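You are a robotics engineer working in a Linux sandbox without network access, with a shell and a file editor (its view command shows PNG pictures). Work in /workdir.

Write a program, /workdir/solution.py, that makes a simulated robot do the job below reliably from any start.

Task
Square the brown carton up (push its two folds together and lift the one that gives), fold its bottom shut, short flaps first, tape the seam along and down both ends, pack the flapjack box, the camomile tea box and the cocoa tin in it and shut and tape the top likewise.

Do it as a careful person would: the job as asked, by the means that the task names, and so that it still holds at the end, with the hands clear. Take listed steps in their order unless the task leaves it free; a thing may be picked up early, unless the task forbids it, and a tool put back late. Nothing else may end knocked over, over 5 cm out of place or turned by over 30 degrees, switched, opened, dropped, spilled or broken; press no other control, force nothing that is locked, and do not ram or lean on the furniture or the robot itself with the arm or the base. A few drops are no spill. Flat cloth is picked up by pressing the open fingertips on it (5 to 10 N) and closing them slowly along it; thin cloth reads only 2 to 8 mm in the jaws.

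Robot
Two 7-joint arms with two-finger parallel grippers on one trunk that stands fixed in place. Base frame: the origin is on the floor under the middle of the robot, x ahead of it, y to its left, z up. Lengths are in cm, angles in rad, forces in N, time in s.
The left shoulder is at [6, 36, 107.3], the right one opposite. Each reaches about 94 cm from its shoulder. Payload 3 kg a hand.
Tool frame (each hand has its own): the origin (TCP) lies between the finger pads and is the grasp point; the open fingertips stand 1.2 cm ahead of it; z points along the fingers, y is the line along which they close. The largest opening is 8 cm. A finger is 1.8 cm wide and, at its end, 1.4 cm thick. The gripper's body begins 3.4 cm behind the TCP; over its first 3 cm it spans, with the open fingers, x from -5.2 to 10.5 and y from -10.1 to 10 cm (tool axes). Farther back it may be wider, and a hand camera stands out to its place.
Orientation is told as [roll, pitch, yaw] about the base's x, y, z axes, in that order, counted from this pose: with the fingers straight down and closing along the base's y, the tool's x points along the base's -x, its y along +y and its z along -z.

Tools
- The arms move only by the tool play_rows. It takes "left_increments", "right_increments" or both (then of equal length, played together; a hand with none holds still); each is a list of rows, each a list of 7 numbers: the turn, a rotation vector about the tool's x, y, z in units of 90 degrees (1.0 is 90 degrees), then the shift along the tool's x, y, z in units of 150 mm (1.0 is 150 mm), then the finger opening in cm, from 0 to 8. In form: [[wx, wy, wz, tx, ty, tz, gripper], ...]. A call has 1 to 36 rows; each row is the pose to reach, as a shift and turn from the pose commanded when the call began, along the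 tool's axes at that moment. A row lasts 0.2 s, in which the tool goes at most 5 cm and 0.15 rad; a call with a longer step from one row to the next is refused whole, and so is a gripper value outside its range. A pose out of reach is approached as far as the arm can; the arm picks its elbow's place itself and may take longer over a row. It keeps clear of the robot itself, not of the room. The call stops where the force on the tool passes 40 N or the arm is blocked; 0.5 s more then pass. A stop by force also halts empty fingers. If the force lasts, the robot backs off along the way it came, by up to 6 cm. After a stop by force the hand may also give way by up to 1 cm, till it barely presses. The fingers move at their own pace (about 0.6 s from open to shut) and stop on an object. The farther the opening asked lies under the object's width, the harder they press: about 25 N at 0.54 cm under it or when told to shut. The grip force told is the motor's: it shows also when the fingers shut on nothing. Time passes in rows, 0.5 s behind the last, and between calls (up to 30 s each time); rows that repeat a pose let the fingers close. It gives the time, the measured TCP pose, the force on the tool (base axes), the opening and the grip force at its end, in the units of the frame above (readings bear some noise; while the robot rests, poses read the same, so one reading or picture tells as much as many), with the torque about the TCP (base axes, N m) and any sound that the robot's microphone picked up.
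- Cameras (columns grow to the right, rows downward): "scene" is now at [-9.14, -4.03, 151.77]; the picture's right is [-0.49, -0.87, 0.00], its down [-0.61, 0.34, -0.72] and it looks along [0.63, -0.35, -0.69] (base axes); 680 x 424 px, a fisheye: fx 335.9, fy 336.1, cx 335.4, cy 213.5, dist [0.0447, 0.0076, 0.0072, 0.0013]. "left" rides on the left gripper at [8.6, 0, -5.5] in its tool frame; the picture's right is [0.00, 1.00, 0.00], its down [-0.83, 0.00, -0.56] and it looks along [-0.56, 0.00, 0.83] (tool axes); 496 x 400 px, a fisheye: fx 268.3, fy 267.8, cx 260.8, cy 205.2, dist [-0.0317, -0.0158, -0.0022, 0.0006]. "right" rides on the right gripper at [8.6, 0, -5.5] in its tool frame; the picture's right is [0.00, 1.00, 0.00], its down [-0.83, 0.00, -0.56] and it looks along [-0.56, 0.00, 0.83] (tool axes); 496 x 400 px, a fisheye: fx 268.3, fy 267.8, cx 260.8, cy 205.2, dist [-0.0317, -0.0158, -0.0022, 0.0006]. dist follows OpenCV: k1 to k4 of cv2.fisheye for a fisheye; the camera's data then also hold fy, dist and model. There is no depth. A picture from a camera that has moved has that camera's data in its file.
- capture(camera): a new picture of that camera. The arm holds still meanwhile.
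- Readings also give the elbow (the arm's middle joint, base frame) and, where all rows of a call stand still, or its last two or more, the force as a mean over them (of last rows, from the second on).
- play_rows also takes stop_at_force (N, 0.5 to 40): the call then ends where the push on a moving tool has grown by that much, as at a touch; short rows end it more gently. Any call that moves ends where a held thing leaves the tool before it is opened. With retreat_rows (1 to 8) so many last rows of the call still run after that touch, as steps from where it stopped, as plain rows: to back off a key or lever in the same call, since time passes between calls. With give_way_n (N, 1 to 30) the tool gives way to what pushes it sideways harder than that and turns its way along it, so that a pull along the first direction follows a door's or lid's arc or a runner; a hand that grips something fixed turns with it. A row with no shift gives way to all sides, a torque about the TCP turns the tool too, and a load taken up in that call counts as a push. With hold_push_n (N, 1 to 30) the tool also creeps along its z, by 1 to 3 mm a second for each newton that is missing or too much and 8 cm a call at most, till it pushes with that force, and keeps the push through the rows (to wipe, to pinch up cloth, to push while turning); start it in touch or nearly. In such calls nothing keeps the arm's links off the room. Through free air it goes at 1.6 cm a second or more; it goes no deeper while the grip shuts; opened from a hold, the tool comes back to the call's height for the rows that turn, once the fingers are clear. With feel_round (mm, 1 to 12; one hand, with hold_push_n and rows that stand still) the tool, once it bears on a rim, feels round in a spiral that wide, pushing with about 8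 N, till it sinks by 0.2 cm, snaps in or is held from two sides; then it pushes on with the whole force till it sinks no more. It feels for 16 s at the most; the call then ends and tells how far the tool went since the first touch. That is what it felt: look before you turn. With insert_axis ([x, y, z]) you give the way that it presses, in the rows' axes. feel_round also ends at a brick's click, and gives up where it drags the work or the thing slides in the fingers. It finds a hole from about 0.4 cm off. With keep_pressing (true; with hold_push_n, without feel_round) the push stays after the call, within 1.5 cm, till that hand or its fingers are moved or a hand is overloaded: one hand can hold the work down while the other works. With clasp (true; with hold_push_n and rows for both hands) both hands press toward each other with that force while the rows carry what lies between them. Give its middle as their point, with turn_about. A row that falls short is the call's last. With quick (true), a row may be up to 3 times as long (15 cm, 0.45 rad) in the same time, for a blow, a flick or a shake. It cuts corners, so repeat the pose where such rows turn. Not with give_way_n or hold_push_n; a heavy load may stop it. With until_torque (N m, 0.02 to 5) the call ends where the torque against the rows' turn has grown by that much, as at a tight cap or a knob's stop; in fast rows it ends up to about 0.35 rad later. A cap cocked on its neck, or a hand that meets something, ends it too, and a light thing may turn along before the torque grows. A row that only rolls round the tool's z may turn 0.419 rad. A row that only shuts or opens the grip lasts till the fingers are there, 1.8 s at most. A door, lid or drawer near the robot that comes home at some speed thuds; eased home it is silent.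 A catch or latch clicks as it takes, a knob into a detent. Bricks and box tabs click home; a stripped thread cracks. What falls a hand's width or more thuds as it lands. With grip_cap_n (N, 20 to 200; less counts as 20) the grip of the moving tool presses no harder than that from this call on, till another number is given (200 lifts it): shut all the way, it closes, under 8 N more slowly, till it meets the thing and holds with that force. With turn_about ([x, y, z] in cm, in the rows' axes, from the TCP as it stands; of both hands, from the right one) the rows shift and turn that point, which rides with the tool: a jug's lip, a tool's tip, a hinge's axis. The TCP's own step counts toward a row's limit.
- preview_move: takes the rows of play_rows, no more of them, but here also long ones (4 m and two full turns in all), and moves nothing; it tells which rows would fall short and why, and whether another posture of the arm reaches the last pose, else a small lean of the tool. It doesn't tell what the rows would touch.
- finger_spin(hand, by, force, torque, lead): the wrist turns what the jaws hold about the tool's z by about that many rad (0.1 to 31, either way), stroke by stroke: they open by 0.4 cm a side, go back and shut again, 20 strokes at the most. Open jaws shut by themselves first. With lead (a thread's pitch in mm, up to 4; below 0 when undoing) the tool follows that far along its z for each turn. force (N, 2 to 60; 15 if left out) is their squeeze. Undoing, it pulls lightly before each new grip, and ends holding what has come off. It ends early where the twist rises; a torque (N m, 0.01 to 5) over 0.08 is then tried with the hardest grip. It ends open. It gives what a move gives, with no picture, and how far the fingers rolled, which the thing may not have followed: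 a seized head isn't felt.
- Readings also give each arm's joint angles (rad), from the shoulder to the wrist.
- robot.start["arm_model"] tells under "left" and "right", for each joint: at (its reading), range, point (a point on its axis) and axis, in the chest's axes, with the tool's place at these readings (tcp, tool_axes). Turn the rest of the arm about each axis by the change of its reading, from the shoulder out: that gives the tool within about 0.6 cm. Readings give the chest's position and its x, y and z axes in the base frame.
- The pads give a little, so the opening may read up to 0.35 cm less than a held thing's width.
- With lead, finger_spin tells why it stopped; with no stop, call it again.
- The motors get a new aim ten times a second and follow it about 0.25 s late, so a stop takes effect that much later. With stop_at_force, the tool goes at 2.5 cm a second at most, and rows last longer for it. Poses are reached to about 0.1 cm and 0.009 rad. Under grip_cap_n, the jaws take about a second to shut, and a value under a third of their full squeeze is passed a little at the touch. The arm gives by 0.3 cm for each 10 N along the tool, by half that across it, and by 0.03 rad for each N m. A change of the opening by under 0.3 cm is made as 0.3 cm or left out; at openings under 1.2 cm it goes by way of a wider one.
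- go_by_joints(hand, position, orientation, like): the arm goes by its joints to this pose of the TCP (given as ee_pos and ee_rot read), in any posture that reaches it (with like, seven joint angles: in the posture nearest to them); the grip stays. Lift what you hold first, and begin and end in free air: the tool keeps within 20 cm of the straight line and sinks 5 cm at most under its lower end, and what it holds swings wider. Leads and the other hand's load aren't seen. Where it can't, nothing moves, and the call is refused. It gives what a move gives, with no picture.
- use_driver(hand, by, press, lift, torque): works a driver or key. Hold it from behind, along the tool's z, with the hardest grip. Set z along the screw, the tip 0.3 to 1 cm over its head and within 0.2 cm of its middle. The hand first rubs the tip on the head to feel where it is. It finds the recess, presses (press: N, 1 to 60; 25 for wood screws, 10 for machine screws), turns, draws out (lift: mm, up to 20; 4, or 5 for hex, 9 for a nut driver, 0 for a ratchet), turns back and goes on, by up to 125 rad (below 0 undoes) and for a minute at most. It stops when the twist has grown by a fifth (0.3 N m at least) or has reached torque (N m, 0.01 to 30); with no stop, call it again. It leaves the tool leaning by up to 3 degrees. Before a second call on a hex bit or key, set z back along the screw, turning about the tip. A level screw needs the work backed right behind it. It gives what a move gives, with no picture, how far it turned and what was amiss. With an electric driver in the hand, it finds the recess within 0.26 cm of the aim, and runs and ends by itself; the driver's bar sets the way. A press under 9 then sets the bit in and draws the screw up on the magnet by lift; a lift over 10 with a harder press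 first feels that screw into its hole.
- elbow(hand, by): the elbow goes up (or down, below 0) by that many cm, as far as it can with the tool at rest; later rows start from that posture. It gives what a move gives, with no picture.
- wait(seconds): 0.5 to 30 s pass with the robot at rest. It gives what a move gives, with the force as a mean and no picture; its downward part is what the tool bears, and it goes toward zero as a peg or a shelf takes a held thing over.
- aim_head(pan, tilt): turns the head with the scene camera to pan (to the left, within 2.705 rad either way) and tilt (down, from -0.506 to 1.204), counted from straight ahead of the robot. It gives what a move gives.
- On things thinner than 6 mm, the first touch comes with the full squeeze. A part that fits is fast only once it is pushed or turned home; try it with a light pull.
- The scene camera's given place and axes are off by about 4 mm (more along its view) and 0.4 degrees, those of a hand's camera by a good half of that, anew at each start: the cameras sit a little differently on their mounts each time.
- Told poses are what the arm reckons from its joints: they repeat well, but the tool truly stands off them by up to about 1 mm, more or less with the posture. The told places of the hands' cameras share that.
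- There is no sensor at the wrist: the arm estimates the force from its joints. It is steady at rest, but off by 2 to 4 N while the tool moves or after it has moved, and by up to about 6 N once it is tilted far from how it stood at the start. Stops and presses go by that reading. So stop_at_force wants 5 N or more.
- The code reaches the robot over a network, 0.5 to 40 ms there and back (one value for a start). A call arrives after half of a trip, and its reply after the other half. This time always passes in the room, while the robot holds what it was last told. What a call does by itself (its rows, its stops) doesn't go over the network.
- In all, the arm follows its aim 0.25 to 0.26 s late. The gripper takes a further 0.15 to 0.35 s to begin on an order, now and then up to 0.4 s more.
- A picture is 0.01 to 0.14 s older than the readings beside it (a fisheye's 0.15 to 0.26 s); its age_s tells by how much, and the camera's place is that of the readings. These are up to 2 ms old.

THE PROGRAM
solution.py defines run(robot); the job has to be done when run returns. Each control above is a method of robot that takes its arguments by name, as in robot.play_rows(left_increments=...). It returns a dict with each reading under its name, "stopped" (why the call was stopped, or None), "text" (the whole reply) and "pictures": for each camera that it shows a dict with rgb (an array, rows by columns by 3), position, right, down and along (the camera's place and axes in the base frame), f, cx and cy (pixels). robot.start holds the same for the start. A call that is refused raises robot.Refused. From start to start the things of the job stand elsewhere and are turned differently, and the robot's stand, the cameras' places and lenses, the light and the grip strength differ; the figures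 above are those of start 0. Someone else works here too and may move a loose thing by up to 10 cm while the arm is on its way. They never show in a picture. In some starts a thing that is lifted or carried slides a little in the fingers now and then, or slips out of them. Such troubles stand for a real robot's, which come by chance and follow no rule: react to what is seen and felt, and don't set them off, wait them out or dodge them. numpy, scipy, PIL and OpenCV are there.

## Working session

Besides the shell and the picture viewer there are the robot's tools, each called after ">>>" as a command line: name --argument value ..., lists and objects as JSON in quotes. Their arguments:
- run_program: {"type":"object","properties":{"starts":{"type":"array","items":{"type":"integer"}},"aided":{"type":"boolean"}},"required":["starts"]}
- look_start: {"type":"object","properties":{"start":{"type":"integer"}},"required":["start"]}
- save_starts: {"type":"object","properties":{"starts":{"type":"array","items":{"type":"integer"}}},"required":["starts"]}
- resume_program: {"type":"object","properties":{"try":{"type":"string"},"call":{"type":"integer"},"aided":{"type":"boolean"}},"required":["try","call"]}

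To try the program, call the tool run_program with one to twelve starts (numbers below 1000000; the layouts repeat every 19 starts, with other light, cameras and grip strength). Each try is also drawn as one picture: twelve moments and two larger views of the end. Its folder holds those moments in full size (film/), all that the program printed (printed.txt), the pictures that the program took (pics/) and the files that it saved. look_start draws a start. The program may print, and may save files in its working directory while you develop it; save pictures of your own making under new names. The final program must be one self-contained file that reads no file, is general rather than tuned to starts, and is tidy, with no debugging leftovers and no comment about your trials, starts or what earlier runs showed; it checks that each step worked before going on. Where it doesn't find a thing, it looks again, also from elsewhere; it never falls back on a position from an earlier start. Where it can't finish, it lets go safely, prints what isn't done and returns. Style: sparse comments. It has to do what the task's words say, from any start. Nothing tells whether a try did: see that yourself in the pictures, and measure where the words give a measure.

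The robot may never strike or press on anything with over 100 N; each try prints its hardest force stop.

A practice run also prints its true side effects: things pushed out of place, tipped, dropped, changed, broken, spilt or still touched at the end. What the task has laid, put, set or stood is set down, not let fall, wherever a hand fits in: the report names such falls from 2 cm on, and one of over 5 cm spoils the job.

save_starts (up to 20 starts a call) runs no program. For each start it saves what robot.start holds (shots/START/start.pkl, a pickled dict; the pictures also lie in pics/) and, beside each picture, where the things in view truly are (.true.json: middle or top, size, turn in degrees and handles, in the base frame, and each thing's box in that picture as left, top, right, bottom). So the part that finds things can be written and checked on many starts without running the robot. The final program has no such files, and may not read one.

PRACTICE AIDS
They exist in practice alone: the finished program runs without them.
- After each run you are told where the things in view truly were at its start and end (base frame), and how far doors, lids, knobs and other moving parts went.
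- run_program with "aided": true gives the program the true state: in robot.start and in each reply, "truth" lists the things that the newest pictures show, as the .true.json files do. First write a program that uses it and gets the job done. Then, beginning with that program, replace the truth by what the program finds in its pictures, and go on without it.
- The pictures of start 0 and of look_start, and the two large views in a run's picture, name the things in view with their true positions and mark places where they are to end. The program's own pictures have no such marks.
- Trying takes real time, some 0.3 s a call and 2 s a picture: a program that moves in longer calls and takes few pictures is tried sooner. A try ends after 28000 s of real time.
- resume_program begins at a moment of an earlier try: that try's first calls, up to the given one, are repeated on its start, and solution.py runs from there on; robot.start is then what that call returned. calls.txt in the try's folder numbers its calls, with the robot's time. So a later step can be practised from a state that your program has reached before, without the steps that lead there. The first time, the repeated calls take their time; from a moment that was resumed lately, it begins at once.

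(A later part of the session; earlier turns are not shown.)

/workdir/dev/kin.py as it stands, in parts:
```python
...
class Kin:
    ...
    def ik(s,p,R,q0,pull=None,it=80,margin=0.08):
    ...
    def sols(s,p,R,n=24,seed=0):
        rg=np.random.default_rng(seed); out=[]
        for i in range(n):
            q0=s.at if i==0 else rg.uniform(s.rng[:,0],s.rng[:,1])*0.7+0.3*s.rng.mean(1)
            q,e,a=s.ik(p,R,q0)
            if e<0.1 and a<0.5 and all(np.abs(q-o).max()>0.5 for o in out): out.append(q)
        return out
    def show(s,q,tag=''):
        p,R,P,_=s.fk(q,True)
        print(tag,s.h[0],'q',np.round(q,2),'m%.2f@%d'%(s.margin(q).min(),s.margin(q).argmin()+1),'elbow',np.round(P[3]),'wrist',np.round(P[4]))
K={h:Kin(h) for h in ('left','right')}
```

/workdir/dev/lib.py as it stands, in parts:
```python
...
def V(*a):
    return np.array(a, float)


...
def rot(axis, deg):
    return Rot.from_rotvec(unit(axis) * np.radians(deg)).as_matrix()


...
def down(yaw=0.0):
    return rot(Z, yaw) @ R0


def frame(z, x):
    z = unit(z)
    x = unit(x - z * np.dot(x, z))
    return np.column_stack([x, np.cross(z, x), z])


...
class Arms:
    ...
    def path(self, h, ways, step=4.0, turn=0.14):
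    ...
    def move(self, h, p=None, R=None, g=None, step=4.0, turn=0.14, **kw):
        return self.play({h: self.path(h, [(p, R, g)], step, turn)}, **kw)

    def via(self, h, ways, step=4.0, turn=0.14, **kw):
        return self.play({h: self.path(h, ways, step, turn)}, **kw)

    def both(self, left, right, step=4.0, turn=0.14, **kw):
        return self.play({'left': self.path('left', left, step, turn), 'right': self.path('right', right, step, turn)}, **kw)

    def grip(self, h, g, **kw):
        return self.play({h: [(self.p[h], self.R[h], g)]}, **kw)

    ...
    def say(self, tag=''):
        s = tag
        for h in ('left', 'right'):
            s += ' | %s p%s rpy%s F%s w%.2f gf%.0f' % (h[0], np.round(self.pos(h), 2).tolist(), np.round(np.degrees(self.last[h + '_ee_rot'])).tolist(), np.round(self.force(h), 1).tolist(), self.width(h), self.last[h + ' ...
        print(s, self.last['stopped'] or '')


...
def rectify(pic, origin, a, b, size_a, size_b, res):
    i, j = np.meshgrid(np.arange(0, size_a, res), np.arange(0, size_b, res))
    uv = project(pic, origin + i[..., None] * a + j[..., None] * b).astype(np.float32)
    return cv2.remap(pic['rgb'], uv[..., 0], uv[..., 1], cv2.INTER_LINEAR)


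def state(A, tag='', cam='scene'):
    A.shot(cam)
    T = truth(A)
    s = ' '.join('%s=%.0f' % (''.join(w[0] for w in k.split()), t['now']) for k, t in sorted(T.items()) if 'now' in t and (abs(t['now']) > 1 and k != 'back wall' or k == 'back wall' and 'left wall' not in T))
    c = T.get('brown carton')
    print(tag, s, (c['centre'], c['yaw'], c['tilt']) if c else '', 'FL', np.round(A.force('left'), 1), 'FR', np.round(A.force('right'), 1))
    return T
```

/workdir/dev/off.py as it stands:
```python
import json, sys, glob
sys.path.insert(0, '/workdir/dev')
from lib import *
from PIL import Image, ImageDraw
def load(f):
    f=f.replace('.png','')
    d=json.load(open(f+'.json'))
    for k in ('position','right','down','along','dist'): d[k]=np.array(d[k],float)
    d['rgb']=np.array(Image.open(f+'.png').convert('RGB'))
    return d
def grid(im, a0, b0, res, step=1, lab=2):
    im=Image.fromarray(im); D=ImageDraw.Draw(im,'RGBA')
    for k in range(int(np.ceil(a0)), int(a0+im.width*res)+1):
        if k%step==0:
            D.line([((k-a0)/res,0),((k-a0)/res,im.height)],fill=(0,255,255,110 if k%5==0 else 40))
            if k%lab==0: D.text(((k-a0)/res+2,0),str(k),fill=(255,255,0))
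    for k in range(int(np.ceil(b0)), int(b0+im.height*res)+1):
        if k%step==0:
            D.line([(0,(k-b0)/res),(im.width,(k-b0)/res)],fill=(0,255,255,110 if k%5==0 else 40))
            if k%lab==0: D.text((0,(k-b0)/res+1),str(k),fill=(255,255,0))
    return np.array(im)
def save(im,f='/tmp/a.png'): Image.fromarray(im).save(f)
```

View /tmp/a.png

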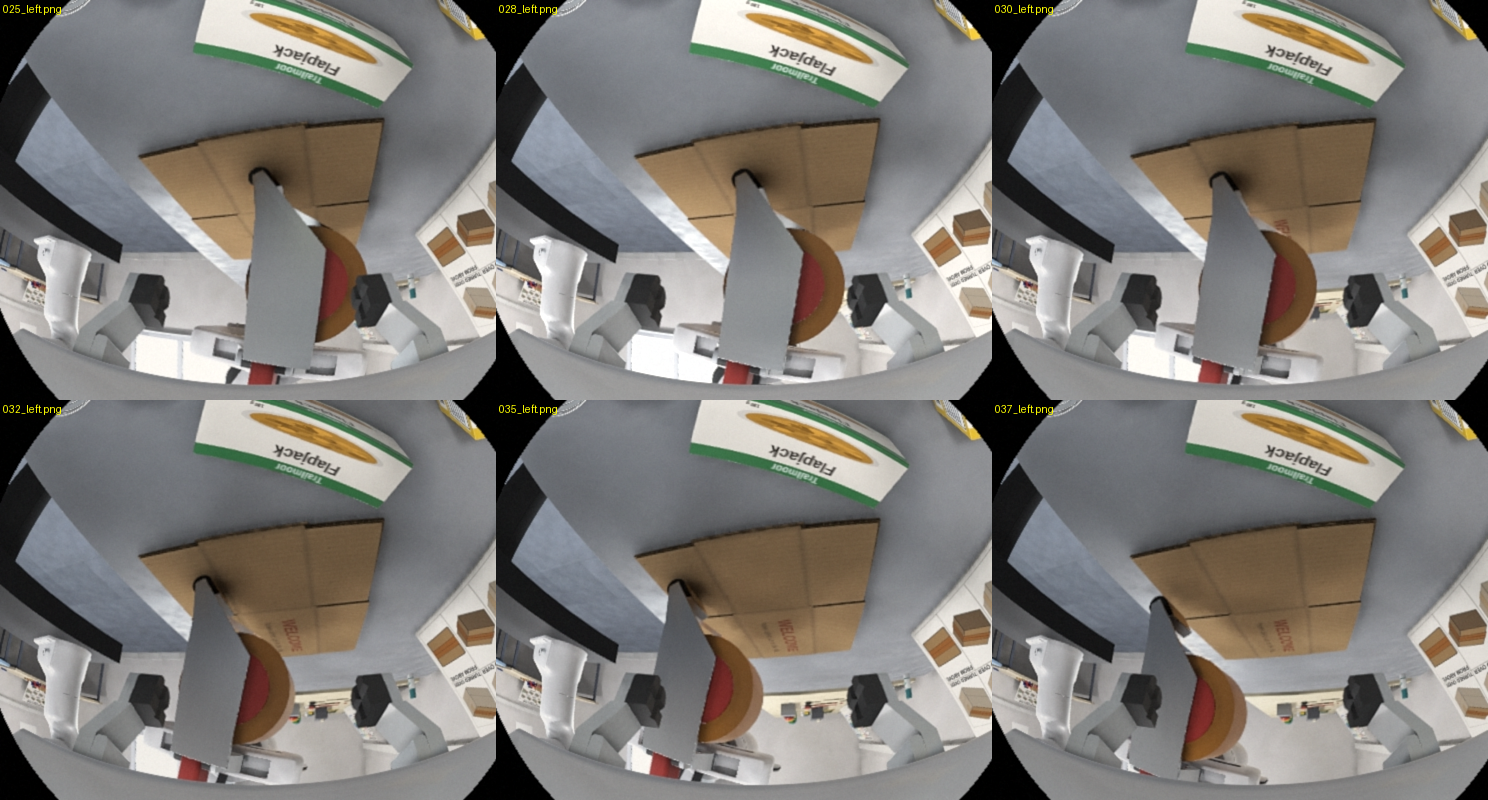

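```bash
cd /workdir
cat > /tmp/t.py <<'E'
import sys; sys.path.insert(0,'/workdir/dev')
from off import *
ims=[]
for s in range(10):
    p=load('runs/008_start%d/pics/008_scene'%s)
    im=rectify(p,V(125,60,74),-Y,-X,160,90,0.33)
    im=Image.fromarray(im); D=ImageDraw.Draw(im,'RGBA')
    for y in range(-100,61,20): D.line([((60-y)/0.33,0),((60-y)/0.33,400)],fill=(0,255,255,90)); D.text(((60-y)/0.33+2,0),str(y),fill=(255,0,0))
    for x in range(40,121,20): D.line([(0,(125-x)/0.33),(600,(125-x)/0.33)],fill=(0,255,255,90)); D.text((0,(125-x)/0.33),str(x),fill=(255,0,0))
    ims.append(np.array(im))
ims+= [ims[0]*0]*2
save(np.vstack([np.hstack(ims[i:i+3]) for i in range(0,12,3)]))
E
python3 /tmp/t.py
```

```text
(no output)
```

View /tmp/a.png

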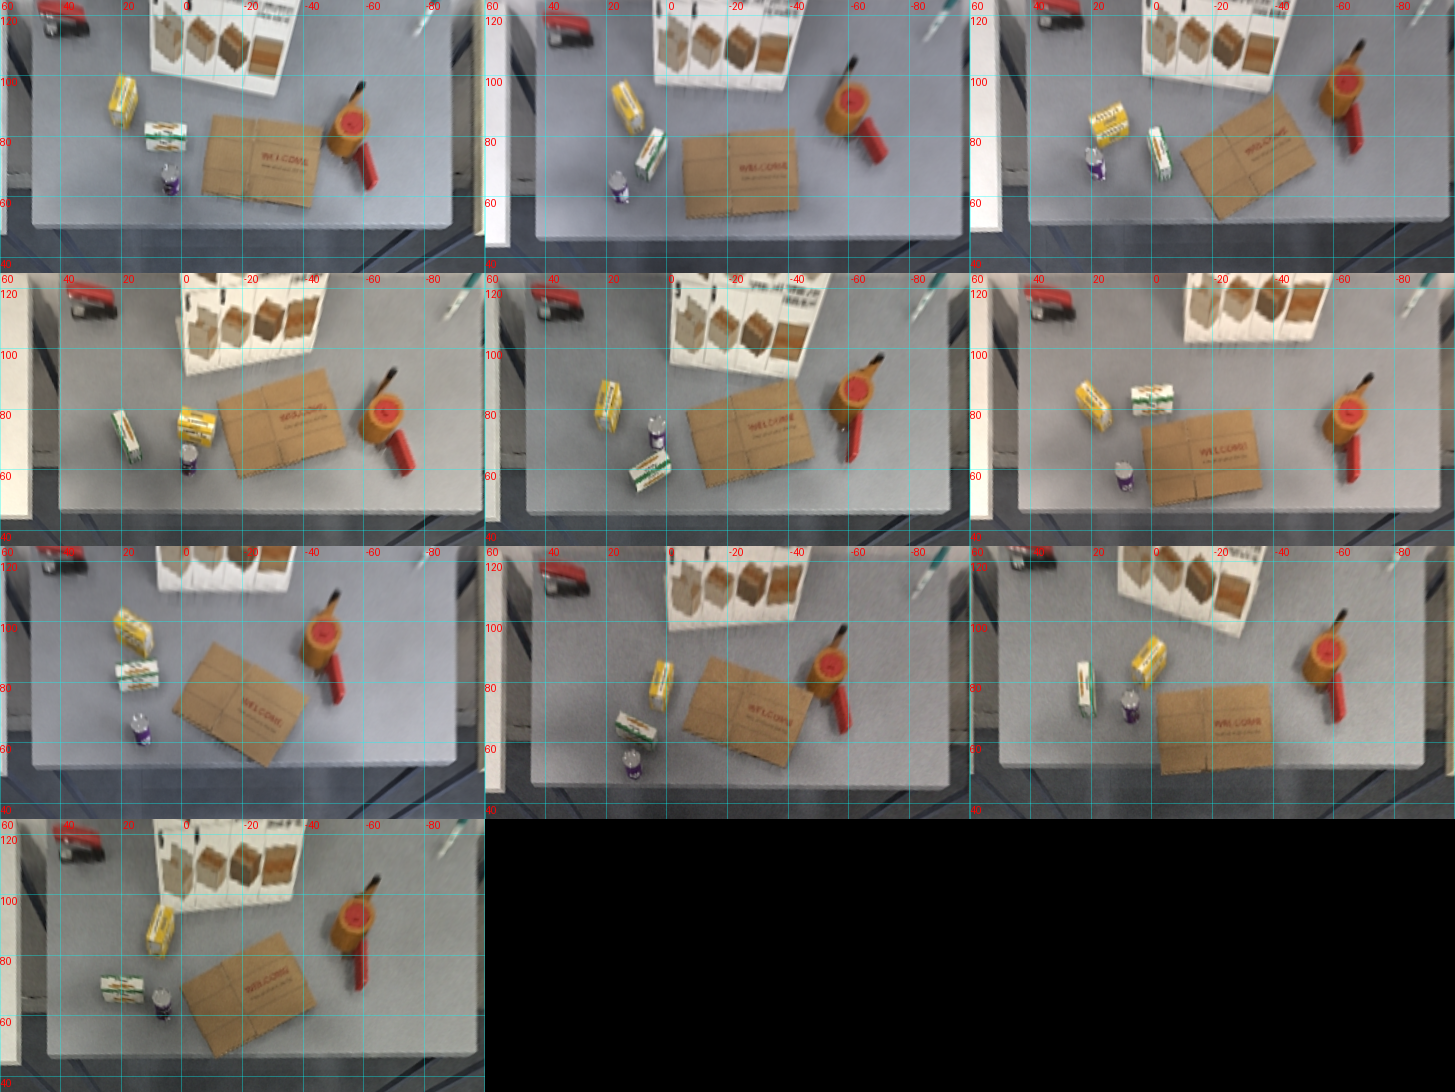

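```bash
cd /workdir; cat > dev/e4.py <<'E'
def tool(out, tilt, cam_out=False):
    t=np.radians(tilt)
    return frame(-Z*np.cos(t)-out*np.sin(t), out if cam_out else -out)
def edge(R, out):
    s = -np.sign(R[:,0]@out)
    return R@V(0.9*s,0,1.2)
def cs(d): return np.cos(np.radians(d)), np.sin(np.radians(d))
def carry(A,p,yaw,tilt,q,yaw2):
    R=down(yaw)@rot(Y,-tilt); R2=down(yaw2)@rot(Y,-tilt)
    A.via('left',[(V(p[0],p[1],92),R,8.0),(p,)],step=3); A.grip('left',0.0)
    A.via('left',[(p+Z*10,),(V(q[0],q[1],p[2]+10),R2),(V(q[0],q[1],p[2]+0.1),)],step=3); A.grip('left',8.0)
    A.move('left',V(q[0],q[1],92))
def square(A,c,a):
    tl, zl, tr, zr = (9,74.38,15,74.87)
    RL, RR = tool(-a, tl), tool(a, tr)
    pl = c-11.3*a+Z*(zl-74)-edge(RL,-a); pr = c+26.3*a+Z*(zr-74)-edge(RR,a)
    A.both([(pl+Z*10, RL, 4.0)], [(pr+Z*10, RR, 4.0)])
    A.both([(pl+Z*1,)], [(pr+Z*1,)], step=2)
    A.both([(pl,)], [(pr,)], step=0.5)
    A.both([(pl+a*1.4,)], [(pr-a*1.4,)], step=0.3)
    hinge = c+11*a+Z*0.35
    def pose(th, pre, tL, zL, xL, tR, r, o):
        t=np.radians(th); RL=tool(-a,tL); RR=tool(a,tR)
        return (c-11*a+a*(pre+xL)+Z*zL-edge(RL,-a), RL), (hinge+r*(a*np.cos(t)+Z*np.sin(t))+a*(o-pre)-edge(RR,a), RR)
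    for p in [(6,1.1,9,.38,0,15,15,0),(13,1.0,9,.38,0,15,15,0),(20,0.9,9,.38,0,15,15,0),(30,0.7,15,.55,0,15,15,0),(45,0.5,28,.95,0.2,15,14.8,0.2),(60,0.3,40,1.3,0.3,15,14.6,0.3),(75,0.2,47,1.5,0.0,20,14.4,0.35),(85,0.1,56,2.4,0.0,20,14.2,0.35),(92,0.1,61,2.9,-0.3,20,14.1,0.35)]:
        w=pose(*p); A.both([w[0]],[w[1]],step=1.0,turn=0.06)
def carton(A,tag=''):
    t=state(A,tag)['brown carton']; return V(*t['centre'][:2],74), rot(Z,t['yaw'])@X
def run(robot):
    A = Arms(robot)
    robot.aim_head(pan=-0.15, tilt=0.72)
    print(down(0)@rot(Y,-20))
    carry(A,V(60.6,16.3,78),0,0,(56,37),0)
    carry(A,V(71.8,6.3,77),-28,0,(71,37),0)
    carry(A,V(86.4,13.5,77.5)-rot(Z,28)@X*1.5,28,-25,(85,37),0)
    c = V(66.6,-15.1,74); a = rot(Z,-87)@X
    m = c+7.5*a
    A.both([(V(55,25,105),down(0))], [(m+Z*10, down(3), 8.0)])
    A.move('right', m+Z*3)
    A.move('right', m+Z*2.15, step=0.3)
    A.move('right', V(66,-17.5,76.15), down(0), step=1.5)
    A.move('right', V(60,-45,100))
    c,a=carton(A,'flat'); b=np.cross(Z,a)
    square(A,c,a)
    A.move('left', A.p['left']-a*3+Z*5); c,a=carton(A,'left off'); b=np.cross(Z,a)
    R=tool(-a,20,True); p=c-3*a+Z*15.35-edge(R,-a)
    A.via('left',[(c-18*a+Z*24,tool(-a,20),8.0)])
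    R=tool(-a,20); p=c-4*a+Z*15.35-R@V(-0.9,0,1.2)
    A.move('left',p+Z*3-a*3,R)
    A.say('x'); state(A,'end')
E
cat dev/lib.py dev/e4.py > solution.py; python3 -c "
import sys; sys.path.insert(0,'dev')
from lib import *
print(down(0)@rot(Y,-25), down(0)@rot(Y,25))"
```

```text
[[-0.90630779  0.          0.42261826]
 [ 0.          1.          0.        ]
 [-0.42261826  0.         -0.90630779]] [[-0.90630779  0.         -0.42261826]
 [ 0.          1.          0.        ]
 [ 0.42261826  0.         -0.90630779]]
```

```bash
cd /workdir; python3 - <<'E'
s=open('dev/e4.py').read()
s=s.replace(",28,-25,",",28,25,").replace("    print(down(0)@rot(Y,-20))\n","")
s=s[:s.index("    R=tool(-a,20,True)")]+'''    yaw=np.degrees(np.arctan2(b[1],b[0]))
    p=c-7*a+Z*(15.35+1.2)
    A.via('left',[(c-20*a+Z*22,),(p+Z*4-a*5,down(yaw),6.0),(p+Z*1,)]); 
    A.move('left',p-Z*0.6,step=0.4); state(A,'pressed')
    A.move('right',A.p['right']+Z*3+a*3,step=1); state(A,'right off')
    h = c+10.65*a-5.2*b+Z*8
    def fp(phi, r, yaw):
        co,si=cs(phi); d = -b*co-a*si; n = a*co-b*si
        z = -a*cs(yaw)[0]+b*cs(yaw)[1]
        return h+d*r+n*(0.35+1.4*abs(np.sin(np.radians(phi-yaw))))-z*1.2, frame(z, Z), 0.0
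    p,R,g = fp(-15,5.5,0)
    A.via('right',[(c+25*a+Z*22,),(p+Z*12+a*4, R, 0.0),(p,)]); state(A,'ready')
    for phi,r,yaw in [(10,5.5,0),(30,5.5,5),(50,5.5,10),(70,5,18),(90,4.5,25),(100,4,33),(108,3.8,40)]:
        A.move('right', *fp(phi,r,yaw), step=1.0); state(A,phi)
    A.move('left',A.p['left']+Z*3,step=0.5); state(A,'left off')
    for phi,r,yaw in [(100,4,33),(90,4.5,25),(70,5,18),(50,5.5,10),(20,5.5,5)]:
        A.move('right', *fp(phi,r,yaw), step=1.0); state(A,phi)
'''
open('dev/e4.py','w').write(s)
E
cat dev/lib.py dev/e4.py > solution.py
```

```text
(no output)
```

>>> run_program --starts '[1]' --aided true

```text
start 1: the program ran to its end; ended at 87 s after 70 calls; force stops 0; side effects: none; picture: runs/021_start1/film.png
truly, at the start (base frame, cm): brown carton middle [66.6, -15.1, 74.2], turned -87.0 degrees; flapjack box middle [71.8, 6.3, 76.1], turned 152.0 degrees; brown carton inside top [61.7, -15.3, 81.8], turned -87.0 degrees; camomile tea box middle [86.4, 13.5, 76.4], turned -152.0 degrees; cocoa tin middle [60.6, 16.3, 76.8], turned 78.0 degrees; brown carton back bottom flap middle [58.1, -30.5, 75.1], turned to 0.0 degrees (shut 90.0, open 0.0); brown carton back wall middle [67.5, -30.0, 75.1], turned to 178.0 degrees (shut 90.0, open 0.0); brown carton front bottom flap middle [57.3, -15.6, 74.2], turned to 0.0 degrees (shut 90.0, open 0.0); brown carton back top flap middle [76.8, -29.5, 75.1], turned to 0.0 degrees (shut 90.0, open 0.0); brown carton left bottom flap middle [57.5, -12.0, 74.8], turned to 0.0 degrees (shut 90.0, open 0.0); brown carton left wall middle [66.4, -11.5, 74.8], turned to 2.0 degrees (shut 90.0, open 0.0); brown carton front top flap middle [76.0, -14.5, 74.2], turned to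 0.0 degrees (shut 90.0, open 0.0); brown carton left top flap middle [75.4, -11.0, 74.8], turned to 0.0 degrees (shut 90.0, open 0.0); red tape gun middle [81.9, -57.9, 76.9], turned 28.0 degrees
truly, at the end (base frame, cm): brown carton middle [67.7, -9.2, 74.2], turned -82.0 degrees; flapjack box middle [71.1, 37.1, 76.1], turned -180.0 degrees; brown carton inside top [62.8, -9.8, 81.8], turned -82.0 degrees; camomile tea box middle [85.2, 31.8, 76.4], turned -173.0 degrees; cocoa tin middle [56.0, 37.1, 76.8], turned 78.0 degrees; brown carton right bottom flap middle [61.9, -18.3, 82.0], turned to 62.2 degrees (shut 90.0, open 0.0); brown carton back wall middle [67.8, -10.1, 89.5], turned to 93.4 degrees (shut 90.0, open 0.0); brown carton back bottom flap middle [58.5, -11.3, 89.6], turned to -1.2 degrees (shut 90.0, open 0.0); brown carton left wall middle [66.3, 1.5, 81.9], turned to 86.6 degrees (shut 90.0, open 0.0); brown carton back top flap middle [77.1, -8.8, 89.5], turned to 0.0 degrees (shut 90.0, open 0.0); brown carton front bottom flap middle [58.4, -10.4, 74.2], turned to 0.1 degrees (shut 90.0, open 0.0); brown carton right wall middle [69.2, -20.7, 81.8], turned to 86.6 degrees (shut 90.0, open 0.0); brown carton left bottom flap middle [57.4, 0.3, 81.9], turned to 0.0 degrees (shut 90.0, open 0.0); brown carton left top flap middle [75.2, 2.6, 81.9], turned to 0.0 degrees (shut 90.0, open 0.0); brown carton front top flap middle [77.0, -8.0, 74.2], turned to 0.1 degrees (shut 90.0, open 0.0); brown carton right top flap middle [78.1, -19.5, 81.8], turned to -0.0 degrees (shut 90.0, open 0.0)
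truly, parts that move: brown carton back bottom flap turns from 90 (shut) to 0 (open) degrees: 0 at the start, -1.2 to 0.2 on the way, -1.2 at the end; brown carton back wall turns from 90 (shut) to 0 (open) degrees: 178 at the start, 88.9 to 178 on the way, 93.4 at the end; brown carton front bottom flap turns from 90 (shut) to 0 (open) degrees: 0 at the start, 0 to 0.1 on the way, 0.1 at the end; brown carton back top flap turns from 90 (shut) to 0 (open) degrees: 0 at the start, 0 to 0 on the way, 0 at the end; brown carton left bottom flap turns from 90 (shut) to 0 (open) degrees: 0 at the start, 0 to 0 on the way, 0 at the end; brown carton left wall turns from 90 (shut) to 0 (open) degrees: 2 at the start, 2 to 91.1 on the way, 86.6 at the end; brown carton front top flap turns from 90 (shut) to 0 (open) degrees: 0 at the start, 0 to 0.1 on the way, 0.1 at the end; brown carton left top flap turns from 90 (shut) to 0 (open) degrees: 0 at the start, 0 to 0 on the way, 0 at the end
flat bw=178 ([66.1, -10.5, 74.2], -90.0, 0) FL [-0.2  2.  -0.4] FR [-1.4  1.5 -0.2]
left off lw=91 ([66.2, -10.6, 74.2], -90.0, 0) FL [-1.6  3.3  1.3] FR [-0.9  0.9 17.3]
pressed lw=91 ([66.2, -10.6, 74.2], -90.0, 0) FL [-2.4  2.4 16.6] FR [ 0.3 -1.  16.1]
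right off lw=90 ([66.2, -10.6, 74.2], -90.0, 0) FL [-3.1  0.5 17.1] FR [ 0.6  0.1 -0.6]
ready lw=90 ([66.2, -10.6, 74.2], -90.0, 0) FL [-3.5 -0.3 17. ] FR [ 0.8 -2.5  1.6]
10 lw=90 rbf=10 ([66.2, -10.5, 74.2], -90.0, 0) FL [-3.9  1.5 17.3] FR [ 1.2 -7.4  1.5]
30 lw=90 rbf=26 ([66.2, -10.4, 74.2], -91.0, 0) FL [-1.5  3.1 16.7] FR [-0.2 -8.6  1.6]
50 lw=90 rbf=46 ([66.2, -10.4, 74.2], -91.0, 0) FL [-1.3  3.7 16.8] FR [ -1.  -10.1   1.4]
70 lw=90 rbf=66 ([66.2, -10.4, 74.2], -91.0, 0) FL [ 0.   2.2 16.4] FR [-4.  -6.4  4.3]
90 lw=90 rbf=81 ([66.4, -10.4, 74.2], -90.0, 0) FL [ 2.3  0.4 15.1] FR [-5.6 -4.1  2.6]
100 lw=89 rbf=78 ([66.9, -10.2, 74.2], -88.0, 0) FL [ 3.8 -0.9 14.7] FR [-7.  -2.2  4.8]
108 lw=88 rbf=77 ([67.1, -10.0, 74.2], -86.0, 0) FL [ 4.9 -1.  15.5] FR [-5.6 -1.4  2. ]
left off lw=87 rbf=66 ([67.6, -9.2, 74.2], -83.0, 0) FL [-0.4  1.1 -0.2] FR [-2.1 -1.2  2.4]
100 bbf=-1 lw=87 rbf=62 ([67.7, -9.2, 74.2], -82.0, 0) FL [-0.2  0.7  0.1] FR [-0.5 -0.1  3.2]
90 bbf=-1 lw=87 rbf=62 ([67.7, -9.2, 74.2], -82.0, 0) FL [ 0.   1.  -0.6] FR [-2.1 -1.   2. ]
70 bbf=-1 lw=87 rbf=62 ([67.7, -9.2, 74.2], -82.0, 0) FL [-0.1  0.8 -0.3] FR [-0.7 -1.8  0.1]
50 bbf=-1 lw=87 rbf=62 ([67.7, -9.2, 74.2], -82.0, 0) FL [-0.2  0.8 -0.4] FR [ 1.3 -2.3  1.6]
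20 bbf=-1 lw=87 rbf=62 ([67.7, -9.2, 74.2], -82.0, 0) FL [0.  0.5 0.2] FR [ 0.5 -2.1  0.3]
```

```bash
cd /workdir; cat runs/021_start1/printed.txt | head -12
```

```text
flat bw=178 ([66.1, -10.5, 74.2], -90.0, 0) FL [-0.2  2.  -0.4] FR [-1.4  1.5 -0.2]
left off lw=91 ([66.2, -10.6, 74.2], -90.0, 0) FL [-1.6  3.3  1.3] FR [-0.9  0.9 17.3]
pressed lw=91 ([66.2, -10.6, 74.2], -90.0, 0) FL [-2.4  2.4 16.6] FR [ 0.3 -1.  16.1]
right off lw=90 ([66.2, -10.6, 74.2], -90.0, 0) FL [-3.1  0.5 17.1] FR [ 0.6  0.1 -0.6]
ready lw=90 ([66.2, -10.6, 74.2], -90.0, 0) FL [-3.5 -0.3 17. ] FR [ 0.8 -2.5  1.6]
10 lw=90 rbf=10 ([66.2, -10.5, 74.2], -90.0, 0) FL [-3.9  1.5 17.3] FR [ 1.2 -7.4  1.5]
30 lw=90 rbf=26 ([66.2, -10.4, 74.2], -91.0, 0) FL [-1.5  3.1 16.7] FR [-0.2 -8.6  1.6]
50 lw=90 rbf=46 ([66.2, -10.4, 74.2], -91.0, 0) FL [-1.3  3.7 16.8] FR [ -1.  -10.1   1.4]
70 lw=90 rbf=66 ([66.2, -10.4, 74.2], -91.0, 0) FL [ 0.   2.2 16.4] FR [-4.  -6.4  4.3]
90 lw=90 rbf=81 ([66.4, -10.4, 74.2], -90.0, 0) FL [ 2.3  0.4 15.1] FR [-5.6 -4.1  2.6]
100 lw=89 rbf=78 ([66.9, -10.2, 74.2], -88.0, 0) FL [ 3.8 -0.9 14.7] FR [-7.  -2.2  4.8]
108 lw=88 rbf=77 ([67.1, -10.0, 74.2], -86.0, 0) FL [ 4.9 -1.  15.5] FR [-5.6 -1.4  2. ]
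```

```bash
cd /workdir; tail -3 runs/021_start1/calls.txt; cat > /tmp/t.py <<'E'
import sys; sys.path.insert(0,'/workdir/dev')
from kin import *
k=K['right']
a,b=-Y,X
C0=np.column_stack([a,b,Z]); m0=V(66,-10,81.7)
C1=np.column_stack([-X,-Z,-Y]); m1=V(65,-10,87.05)
print(np.linalg.det(C0),np.linalg.det(C1))
for sg in (1,-1):
    loc=V(9.5,-11.5,7.7); Rl=frame(V(-1,1,0),sg*V(1,1,0))
    rv_=Rot.from_matrix(C1@C0.T).as_rotvec()
    for q in k.sols(m0+C0@loc,C0@Rl)[:3]:
        print('--',sg); k.show(q)
        for t in (0.25,0.5,0.75,1):
            C=Rot.from_rotvec(rv_*t).as_matrix()@C0; m=m0+(m1-m0)*t+Z*8*(t<1)
            q,e,an=k.ik(m+C@loc,C@Rl,q); k.show(q,'%.1f %.1f'%(e,an))
E
python3 /tmp/t.py
```

```text
68 85.7 s capture
69 86.8 s play_rows
70 86.9 s capture
1.0 1.0
-- 1
 r q [-1.25  1.03  1.17  2.52  2.15  0.74  1.15] m0.52@4 elbow [ 22. -61. 121.] wrist [ 42. -37.  97.]
0.6 4.4 r q [-1.44  0.91  1.54  2.67  2.78  0.79  1.23] m0.08@5 elbow [ 17. -60. 126.] wrist [ 39. -33. 107.]
6.1 32.7 r q [-1.45  1.65  1.45  2.79  2.78  1.13  0.53] m0.08@2 elbow [ 18. -66. 104.] wrist [ 34. -31. 104.]
13.1 52.3 r q [-1.21  1.65  1.58  2.88  2.78  1.65  0.69] m0.08@2 elbow [ 25. -63. 105.] wrist [ 29. -24. 108.]
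18.2 64.2 r q [-1.09  1.65  1.57  2.88  2.78  1.92  1.03] m0.08@2 elbow [ 28. -60. 105.] wrist [ 28. -21. 107.]
-- 1
 r q [ 1.84  1.63 -1.06  2.67 -2.67  1.67 -3.31] m0.09@2 elbow [  4.  -4. 101.] wrist [ 34. -28.  91.]
2.1 11.4 r q [ 2.16  1.65 -1.34  2.75 -2.78  1.09 -2.67] m0.08@2 elbow [ -5.  -6. 103.] wrist [ 31. -20. 100.]
1.0 15.1 r q [ 2.42  0.4  -1.97  2.61 -2.78  0.6  -3.57] m0.08@5 elbow [  4. -24. 138.] wrist [ 36. -20. 115.]
0.0 0.1 r q [ 2.31  0.42 -1.94  2.38 -2.78  0.1  -3.42] m0.08@5 elbow [  5. -23. 137.] wrist [ 40. -17. 122.]
0.0 0.0 r q [ 1.76  0.39 -1.48  2.23 -2.53 -0.15 -3.27] m0.33@5 elbow [ 12. -22. 136.] wrist [ 47. -19. 119.]
-- 1
 r q [-0.52  0.41  0.55  2.6   2.33  1.29  1.56] m0.43@4 elbow [ 25. -42. 134.] wrist [ 40. -34.  98.]
1.5 9.4 r q [ 0.74 -0.09 -0.46  2.73  2.78  1.02  2.  ] m0.08@5 elbow [ 12. -36. 139.] wrist [ 36. -27. 110.]
6.9 37.6 r q [ 1.64 -0.77 -1.38  2.75  2.78  0.89  1.47] m0.08@5 elbow [ 16. -56. 131.] wrist [ 36. -29. 111.]
13.1 52.3 r q [ 1.93 -1.65 -1.56  2.88  2.78  1.65  0.69] m0.08@2 elbow [ 25. -63. 105.] wrist [ 29. -24. 108.]
18.2 64.2 r q [ 2.06 -1.65 -1.57  2.88  2.78  1.92  1.03] m0.08@2 elbow [ 28. -60. 105.] wrist [ 28. -21. 107.]
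-- -1
 r q [-0.26  0.36  0.32  2.61  2.38  1.36 -1.52] m0.42@4 elbow [ 24. -38. 134.] wrist [ 40. -34.  98.]
1.7 7.3 r q [ 0.01 -0.09  0.28  2.73  2.78  1.03 -1.02] m0.08@5 elbow [ 11. -34. 139.] wrist [ 36. -27. 110.]
0.9 10.5 r q [-0.95 -1.19  1.55  2.62  2.78  0.62  0.6 ] m0.08@5 elbow [ -4.  -7. 119.] wrist [ 33. -14. 109.]
0.0 0.0 r q [-0.96 -0.97  1.52  2.47  2.39  0.25  1.37] m0.47@5 elbow [ -2. -10. 126.] wrist [ 35. -10. 113.]
0.0 0.0 r q [-1.35 -0.41  1.91  2.27  2.32 -0.14  1.51] m0.44@6 elbow [ 10. -19. 135.] wrist [ 41.  -9. 114.]
-- -1
 r q [-2.11 -0.52  2.29  2.66  2.65  1.66 -1.18] m0.21@5 elbow [ 22. -22. 132.] wrist [ 38. -32.  98.]
0.7 3.9 r q [-1.45  0.7   1.59  2.68  2.78  0.85 -1.69] m0.08@5 elbow [ 17. -55. 132.] wrist [ 38. -32. 108.]
6.1 32.7 r q [-1.45  1.65  1.45  2.79  2.78  1.13 -2.61] m0.08@2 elbow [ 18. -66. 104.] wrist [ 34. -31. 104.]
13.1 52.3 r q [-1.21  1.65  1.58  2.88  2.78  1.65 -2.45] m0.08@2 elbow [ 25. -63. 105.] wrist [ 29. -24. 108.]
18.2 64.2 r q [-1.09  1.65  1.57  2.88  2.78  1.92 -2.11] m0.08@2 elbow [ 28. -60. 105.] wrist [ 28. -21. 107.]
-- -1
 r q [-1.16  0.85  1.1   2.54  2.18  0.88 -1.88] m0.50@4 elbow [ 23. -57. 125.] wrist [ 42. -36.  98.]
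0.6 3.9 r q [-1.45  0.73  1.58  2.68  2.78  0.84 -1.72] m0.08@5 elbow [ 17. -56. 131.] wrist [ 38. -32. 108.]
6.1 32.7 r q [-1.45  1.65  1.45  2.79  2.78  1.13 -2.61] m0.08@2 elbow [ 18. -66. 104.] wrist [ 34. -31. 104.]
13.1 52.3 r q [-1.21  1.65  1.58  2.88  2.78  1.65 -2.45] m0.08@2 elbow [ 25. -63. 105.] wrist [ 29. -24. 108.]
18.2 64.2 r q [-1.09  1.65  1.57  2.88  2.78  1.92 -2.11] m0.08@2 elbow [ 28. -60. 105.] wrist [ 28. -21. 107.]
```

View /workdir/runs/021_start1/film.png

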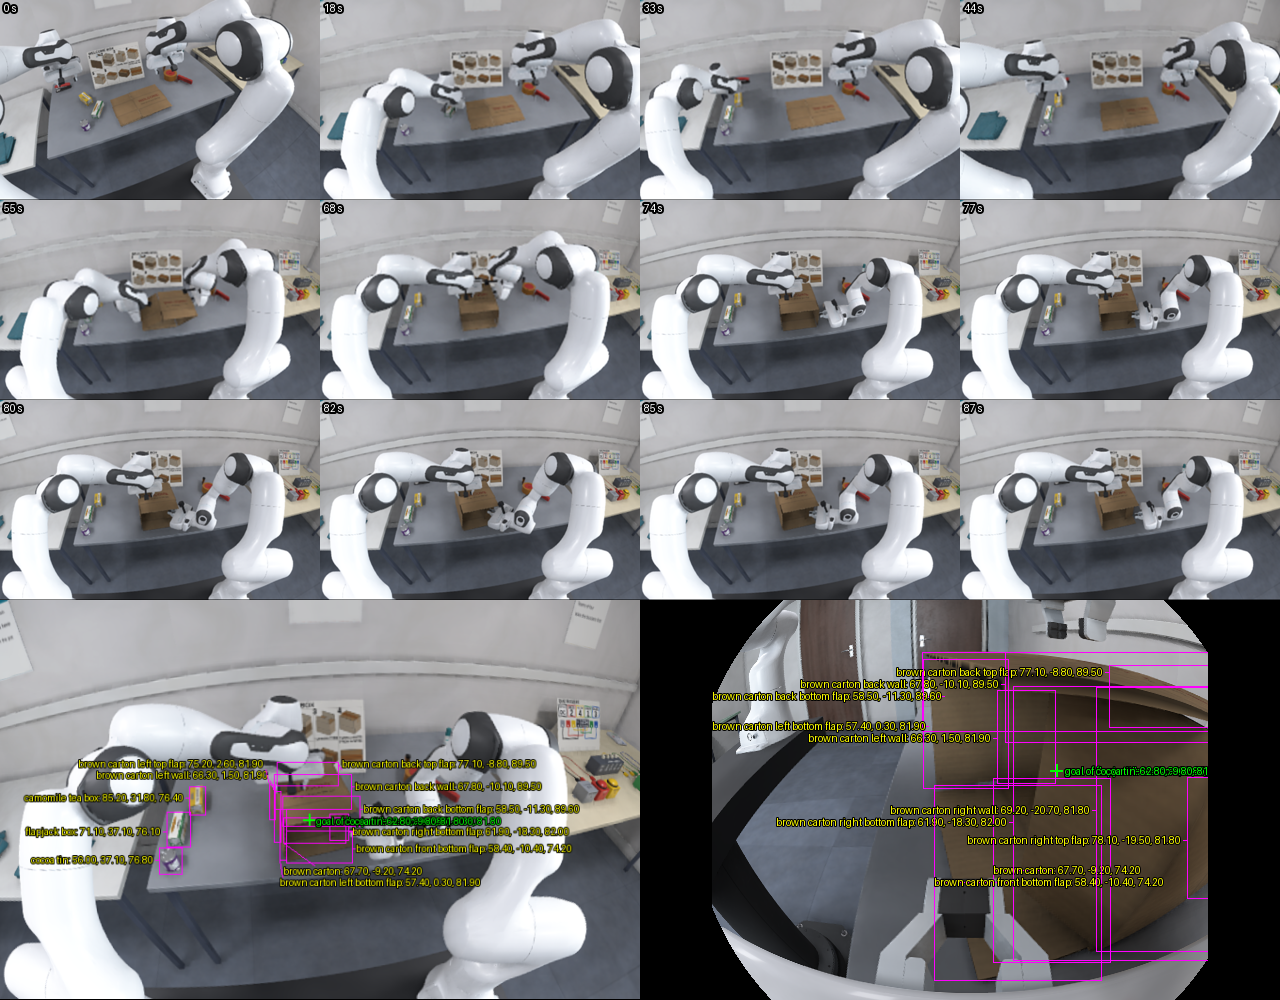

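```bash
cd /workdir; python3 - <<'E'
s=open('dev/e4.py').read()
s=s[:s.index("def run")]
s+='''def pose_of(A,tag=''):
    T=state(A,tag); print('   ',{k:(t['centre'],t.get('axis')) for k,t in T.items() if 'wall' in k or k=='brown carton'})
    return T
'''
open('dev/h.py','w').write(s)
E
cat > dev/e5.py <<'E'
def run(robot):
    A = Arms(robot)
    A.move('left',V(55,25,108),down(0),8.0)
    c,a=carton(A); b=np.cross(Z,a)
    C0=np.column_stack([a,b,Z]); m0=c+Z*7.7
    loc=V(8.8,-11.5,7.85); Rl=frame(V(-1,1,0),V(-1,-1,0))
    p,R=m0+C0@loc,C0@Rl
    A.via('right',[(A.p['right']+a*6-b*3,),(p-R[:,2]*6,R,3.0)])
    A.move('right',p,step=1); A.say('in'); A.grip('right',0.0); A.say('pinched'); state(A)
    C1=np.column_stack([-Y,-Z,X]); m1=V(66,-10,87.05)
    rv=Rot.from_matrix(C1@C0.T).as_rotvec()
    ways=[(p+Z*4,)]
    for t in np.linspace(0,1,7)[1:]:
        C=Rot.from_rotvec(rv*t).as_matrix()@C0; m=m0+(m1-m0)*t+Z*(3+6*np.sin(np.pi*t))
        ways.append((m+C@loc,C@Rl))
    A.via('right',ways,step=2,turn=0.08); A.say('hang'); pose_of(A)
    A.move('right',m1+C1@loc,step=0.5); A.say('down'); pose_of(A)
    A.grip('right',3.0); pose_of(A,'open')
    A.move('right',A.p['right']-A.R['right'][:,2]*6)
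    A.move('right',V(55,-40,112),down(0)); pose_of(A,'clear')
E
cat dev/lib.py dev/h.py dev/e5.py > solution.py
```

```text
(no output)
```

>>> resume_program --try "021_start1" --call 69 --aided true

```text
start 1: the program ran to its end; ended at 108 s after 15 calls; force stops 0; side effects: none; picture: runs/022_start1/film.png
truly, at the start (base frame, cm): brown carton middle [66.6, -15.1, 74.2], turned -87.0 degrees; flapjack box middle [71.8, 6.3, 76.1], turned 152.0 degrees; brown carton inside top [61.7, -15.3, 81.8], turned -87.0 degrees; camomile tea box middle [86.4, 13.5, 76.4], turned -152.0 degrees; cocoa tin middle [60.6, 16.3, 76.8], turned 78.0 degrees; brown carton back bottom flap middle [58.1, -30.5, 75.1], turned to 0.0 degrees (shut 90.0, open 0.0); brown carton back wall middle [67.5, -30.0, 75.1], turned to 178.0 degrees (shut 90.0, open 0.0); brown carton front bottom flap middle [57.3, -15.6, 74.2], turned to 0.0 degrees (shut 90.0, open 0.0); brown carton back top flap middle [76.8, -29.5, 75.1], turned to 0.0 degrees (shut 90.0, open 0.0); brown carton left bottom flap middle [57.5, -12.0, 74.8], turned to 0.0 degrees (shut 90.0, open 0.0); brown carton left wall middle [66.4, -11.5, 74.8], turned to 2.0 degrees (shut 90.0, open 0.0); brown carton front top flap middle [76.0, -14.5, 74.2], turned to 0.0 degrees (shut 90.0, open 0.0); brown carton left top flap middle [75.4, -11.0, 74.8], turned to 0.0 degrees (shut 90.0, open 0.0); red tape gun middle [81.9, -57.9, 76.9], turned 28.0 degrees
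truly, at the end (base frame, cm): brown carton middle [58.5, -9.8, 87.1], turned -90.0 degrees; flapjack box middle [71.1, 37.1, 76.1], turned -180.0 degrees; brown carton inside top [66.2, -9.8, 92.1], turned -90.0 degrees; camomile tea box middle [85.2, 31.8, 76.4], turned -173.0 degrees; cocoa tin middle [56.0, 37.1, 76.8], turned 78.0 degrees; brown carton left bottom flap middle [66.2, 0.9, 96.1], turned to 0.0 degrees (shut 90.0, open 0.0); brown carton right bottom flap middle [66.3, -18.3, 94.4], turned to 56.6 degrees (shut 90.0, open 0.0); brown carton right wall middle [66.1, -21.5, 87.1], turned to 86.1 degrees (shut 90.0, open 0.0); brown carton left wall middle [66.2, 0.9, 87.1], turned to 86.1 degrees (shut 90.0, open 0.0); brown carton front bottom flap middle [58.5, -9.8, 96.5], turned to 0.2 degrees (shut 90.0, open 0.0); brown carton back bottom flap middle [73.9, -10.9, 96.5], turned to -1.4 degrees (shut 90.0, open 0.0); brown carton left top flap middle [66.2, 0.9, 78.2], turned to 0.0 degrees (shut 90.0, open 0.0); brown carton right top flap middle [66.1, -21.5, 78.2], turned to -0.0 degrees (shut 90.0, open 0.0); brown carton back wall middle [73.8, -10.9, 87.1], turned to 93.9 degrees (shut 90.0, open 0.0)
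truly, parts that move: brown carton back bottom flap turns from 90 (shut) to 0 (open) degrees: 0 at the start, -4.9 to 0.2 on the way, -1.4 at the end; brown carton back wall turns from 90 (shut) to 0 (open) degrees: 178 at the start, 88.9 to 178 on the way, 93.9 at the end; brown carton front bottom flap turns from 90 (shut) to 0 (open) degrees: 0 at the start, 0 to 0.2 on the way, 0.2 at the end; brown carton back top flap turns from 90 (shut) to 0 (open) degrees: 0 at the start, 0 to 0 on the way, 0 at the end; brown carton left bottom flap turns from 90 (shut) to 0 (open) degrees: 0 at the start, 0 to 0 on the way, 0 at the end; brown carton left wall turns from 90 (shut) to 0 (open) degrees: 2 at the start, 2 to 91.1 on the way, 86.1 at the end; brown carton front top flap turns from 90 (shut) to 0 (open) degrees: 0 at the start, 0 to 1.6 on the way, 1.6 at the end; brown carton left top flap turns from 90 (shut) to 0 (open) degrees: 0 at the start, 0 to 0 on the way, 0 at the end
 bbf=-1 lw=87 rbf=62 ([67.7, -9.2, 74.2], -82.0, 0) FL [-0.6  1.  -0.1] FR [-0.4 -1.9  0.1]
in | l p[54.99, 24.99, 108.06] rpy[0.0, -0.0, 0.0] F[-2.1, -0.1, 0.0] w8.02 gf0 | r p[57.44, -19.52, 89.56] rpy[90.0, -0.0, -37.0] F[-2.7, -0.8, 1.7] w3.00 gf0 
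pinched | l p[55.0, 24.99, 108.05] rpy[0.0, -0.0, 0.0] F[-1.9, -0.1, -0.1] w8.02 gf0 | r p[57.45, -19.52, 89.57] rpy[90.0, -0.0, -37.0] F[-2.5, -1.1, 1.9] w0.34 gf22 
 lw=87 rbf=62 ([67.7, -9.2, 74.2], -82.0, 0) FL [-1.9 -0.1 -0.1] FR [-2.5 -1.1  1.9]
hang | l p[54.98, 25.0, 108.06] rpy[0.0, -0.0, 0.0] F[-0.8, 1.2, 0.5] w8.02 gf0 | r p[73.77, -18.88, 101.67] rpy[1.0, 45.0, -90.0] F[0.8, 1.3, -0.2] w0.34 gf22 
 bbf=-5 lw=84 rbf=57 ([59.2, -9.3, 88.8], -90.0, 85) FL [-0.8  1.2  0.5] FR [ 0.8  1.3 -0.2]
    {'brown carton': ([59.2, -9.3, 88.8], None), 'back wall': ([74.4, -10.9, 90.2], [-0.09, 0.0, 1.0]), 'left wall': ([66.9, 1.1, 89.5], [-0.09, 0.0, 1.0])}
down | l p[55.0, 25.0, 108.06] rpy[0.0, -0.0, 0.0] F[-0.8, 0.2, 0.1] w8.02 gf0 | r p[73.83, -18.87, 98.74] rpy[-0.0, 45.0, -90.0] F[2.1, -0.4, 1.0] w0.34 gf22 
 ftf=2 lw=87 rbf=57 ([58.6, -9.9, 87.1], -90.0, 90) FL [-0.8  0.2  0.1] FR [ 2.1 -0.4  1. ]
    {'brown carton': ([58.6, -9.9, 87.1], None), 'back wall': ([73.9, -10.8, 87.2], [-0.01, 0.0, 1.0]), 'left wall': ([66.3, 0.8, 87.2], [-0.01, 0.0, 1.0])}
open bbf=-1 ftf=2 lw=86 rbf=57 ([58.5, -9.8, 87.1], -90.0, 90) FL [-0.6  0.2  0.1] FR [ 1.6  0.1 -0.8]
    {'brown carton': ([58.5, -9.8, 87.1], None), 'back wall': ([73.8, -10.9, 87.1], [0.0, 0.0, 1.0]), 'left wall': ([66.2, 0.9, 87.1], [0.0, 0.0, 1.0])}
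clear bbf=-1 lw=86 rbf=57 ([58.5, -9.8, 87.1], -90.0, 90) FL [1.  0.5 0.8] FR [-0.4  1.1 -2.5]
    {'brown carton': ([58.5, -9.8, 87.1], None), 'left wall': ([66.2, 0.9, 87.1], [0.0, 0.0, 1.0]), 'back wall': ([73.8, -10.9, 87.1], [0.0, 0.0, 1.0])}
```

```bash
cd /workdir
tail -2 runs/022_start1/calls.txt; cat > dev/e6.py <<'E'
def press_pose(M,d,half,zh,phi,R,dz,back=0,side=0):
    # d: outward direction of the flap's wall
    co,si=cs(phi); r=7.45-back
    tip=M+d*(half-r*si+0.35*co*(0.5 if phi<10 else 1))+Z*(zh-74+r*co+0.35*si-dz)+side
    low=max((-(R@V(x,0,1.2))[2],x) for x in (-0.9,0.9))[1]
    return tip-R@V(low,0,1.2),R
def run(robot):
    A = Arms(robot)
    M0=V(66.15,-10.3,74); M=V(64,-8,74)
    p=V(73.85,-10.9,98.9)
    A.via('right',[(p+Z*6,down(90),3.0),(p,)],step=3); A.grip('right',0.0)
    A.via('right',[(M0+(M-M0)*t+rot(Z,-90*t)@(p-M0)+Z*0.3,down(90-90*t)) for t in np.linspace(0,1,7)]+[(M+rot(Z,-90)@(p-M0),)],step=2,turn=0.1)
    A.grip('right',3.0); A.via('right',[(A.p['right']+Z*6,),(V(55,-40,112),)]); T=pose_of(A,'turned')
    t=T['left wall']; M=V(*t['centre'][:2],74)-X*11.18
    R=down(-90)@rot(Y,10); print(R@X)
    A.via('left',[(press_pose(M,X,11,92.3,0,R,-4)[0],R,0.0),press_pose(M,X,11,92.3,0,R,-0.5)])
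    for phi,dz,back in [(0,0.4,0),(8,0.5,0),(16,0.5,0),(25,0.4,0),(40,0.3,0),(60,0.2,0.3),(80,0.2,0.8),(92,0.2,1)]:
        A.move('left',*press_pose(M,X,11,92.3,phi,R,dz,back),step=0.5); state(A,phi)
    for phi in (85,75,60,45,30):
        A.move('left',*press_pose(M,X,11,92.3,phi,R,0,1),step=0.5); state(A,phi)
    A.move('left',A.p['left']+Z*6); pose_of(A)
E
cat dev/lib.py dev/h.py dev/e6.py > solution.py
```

```text
83 108.3 s play_rows
84 108.3 s capture
```

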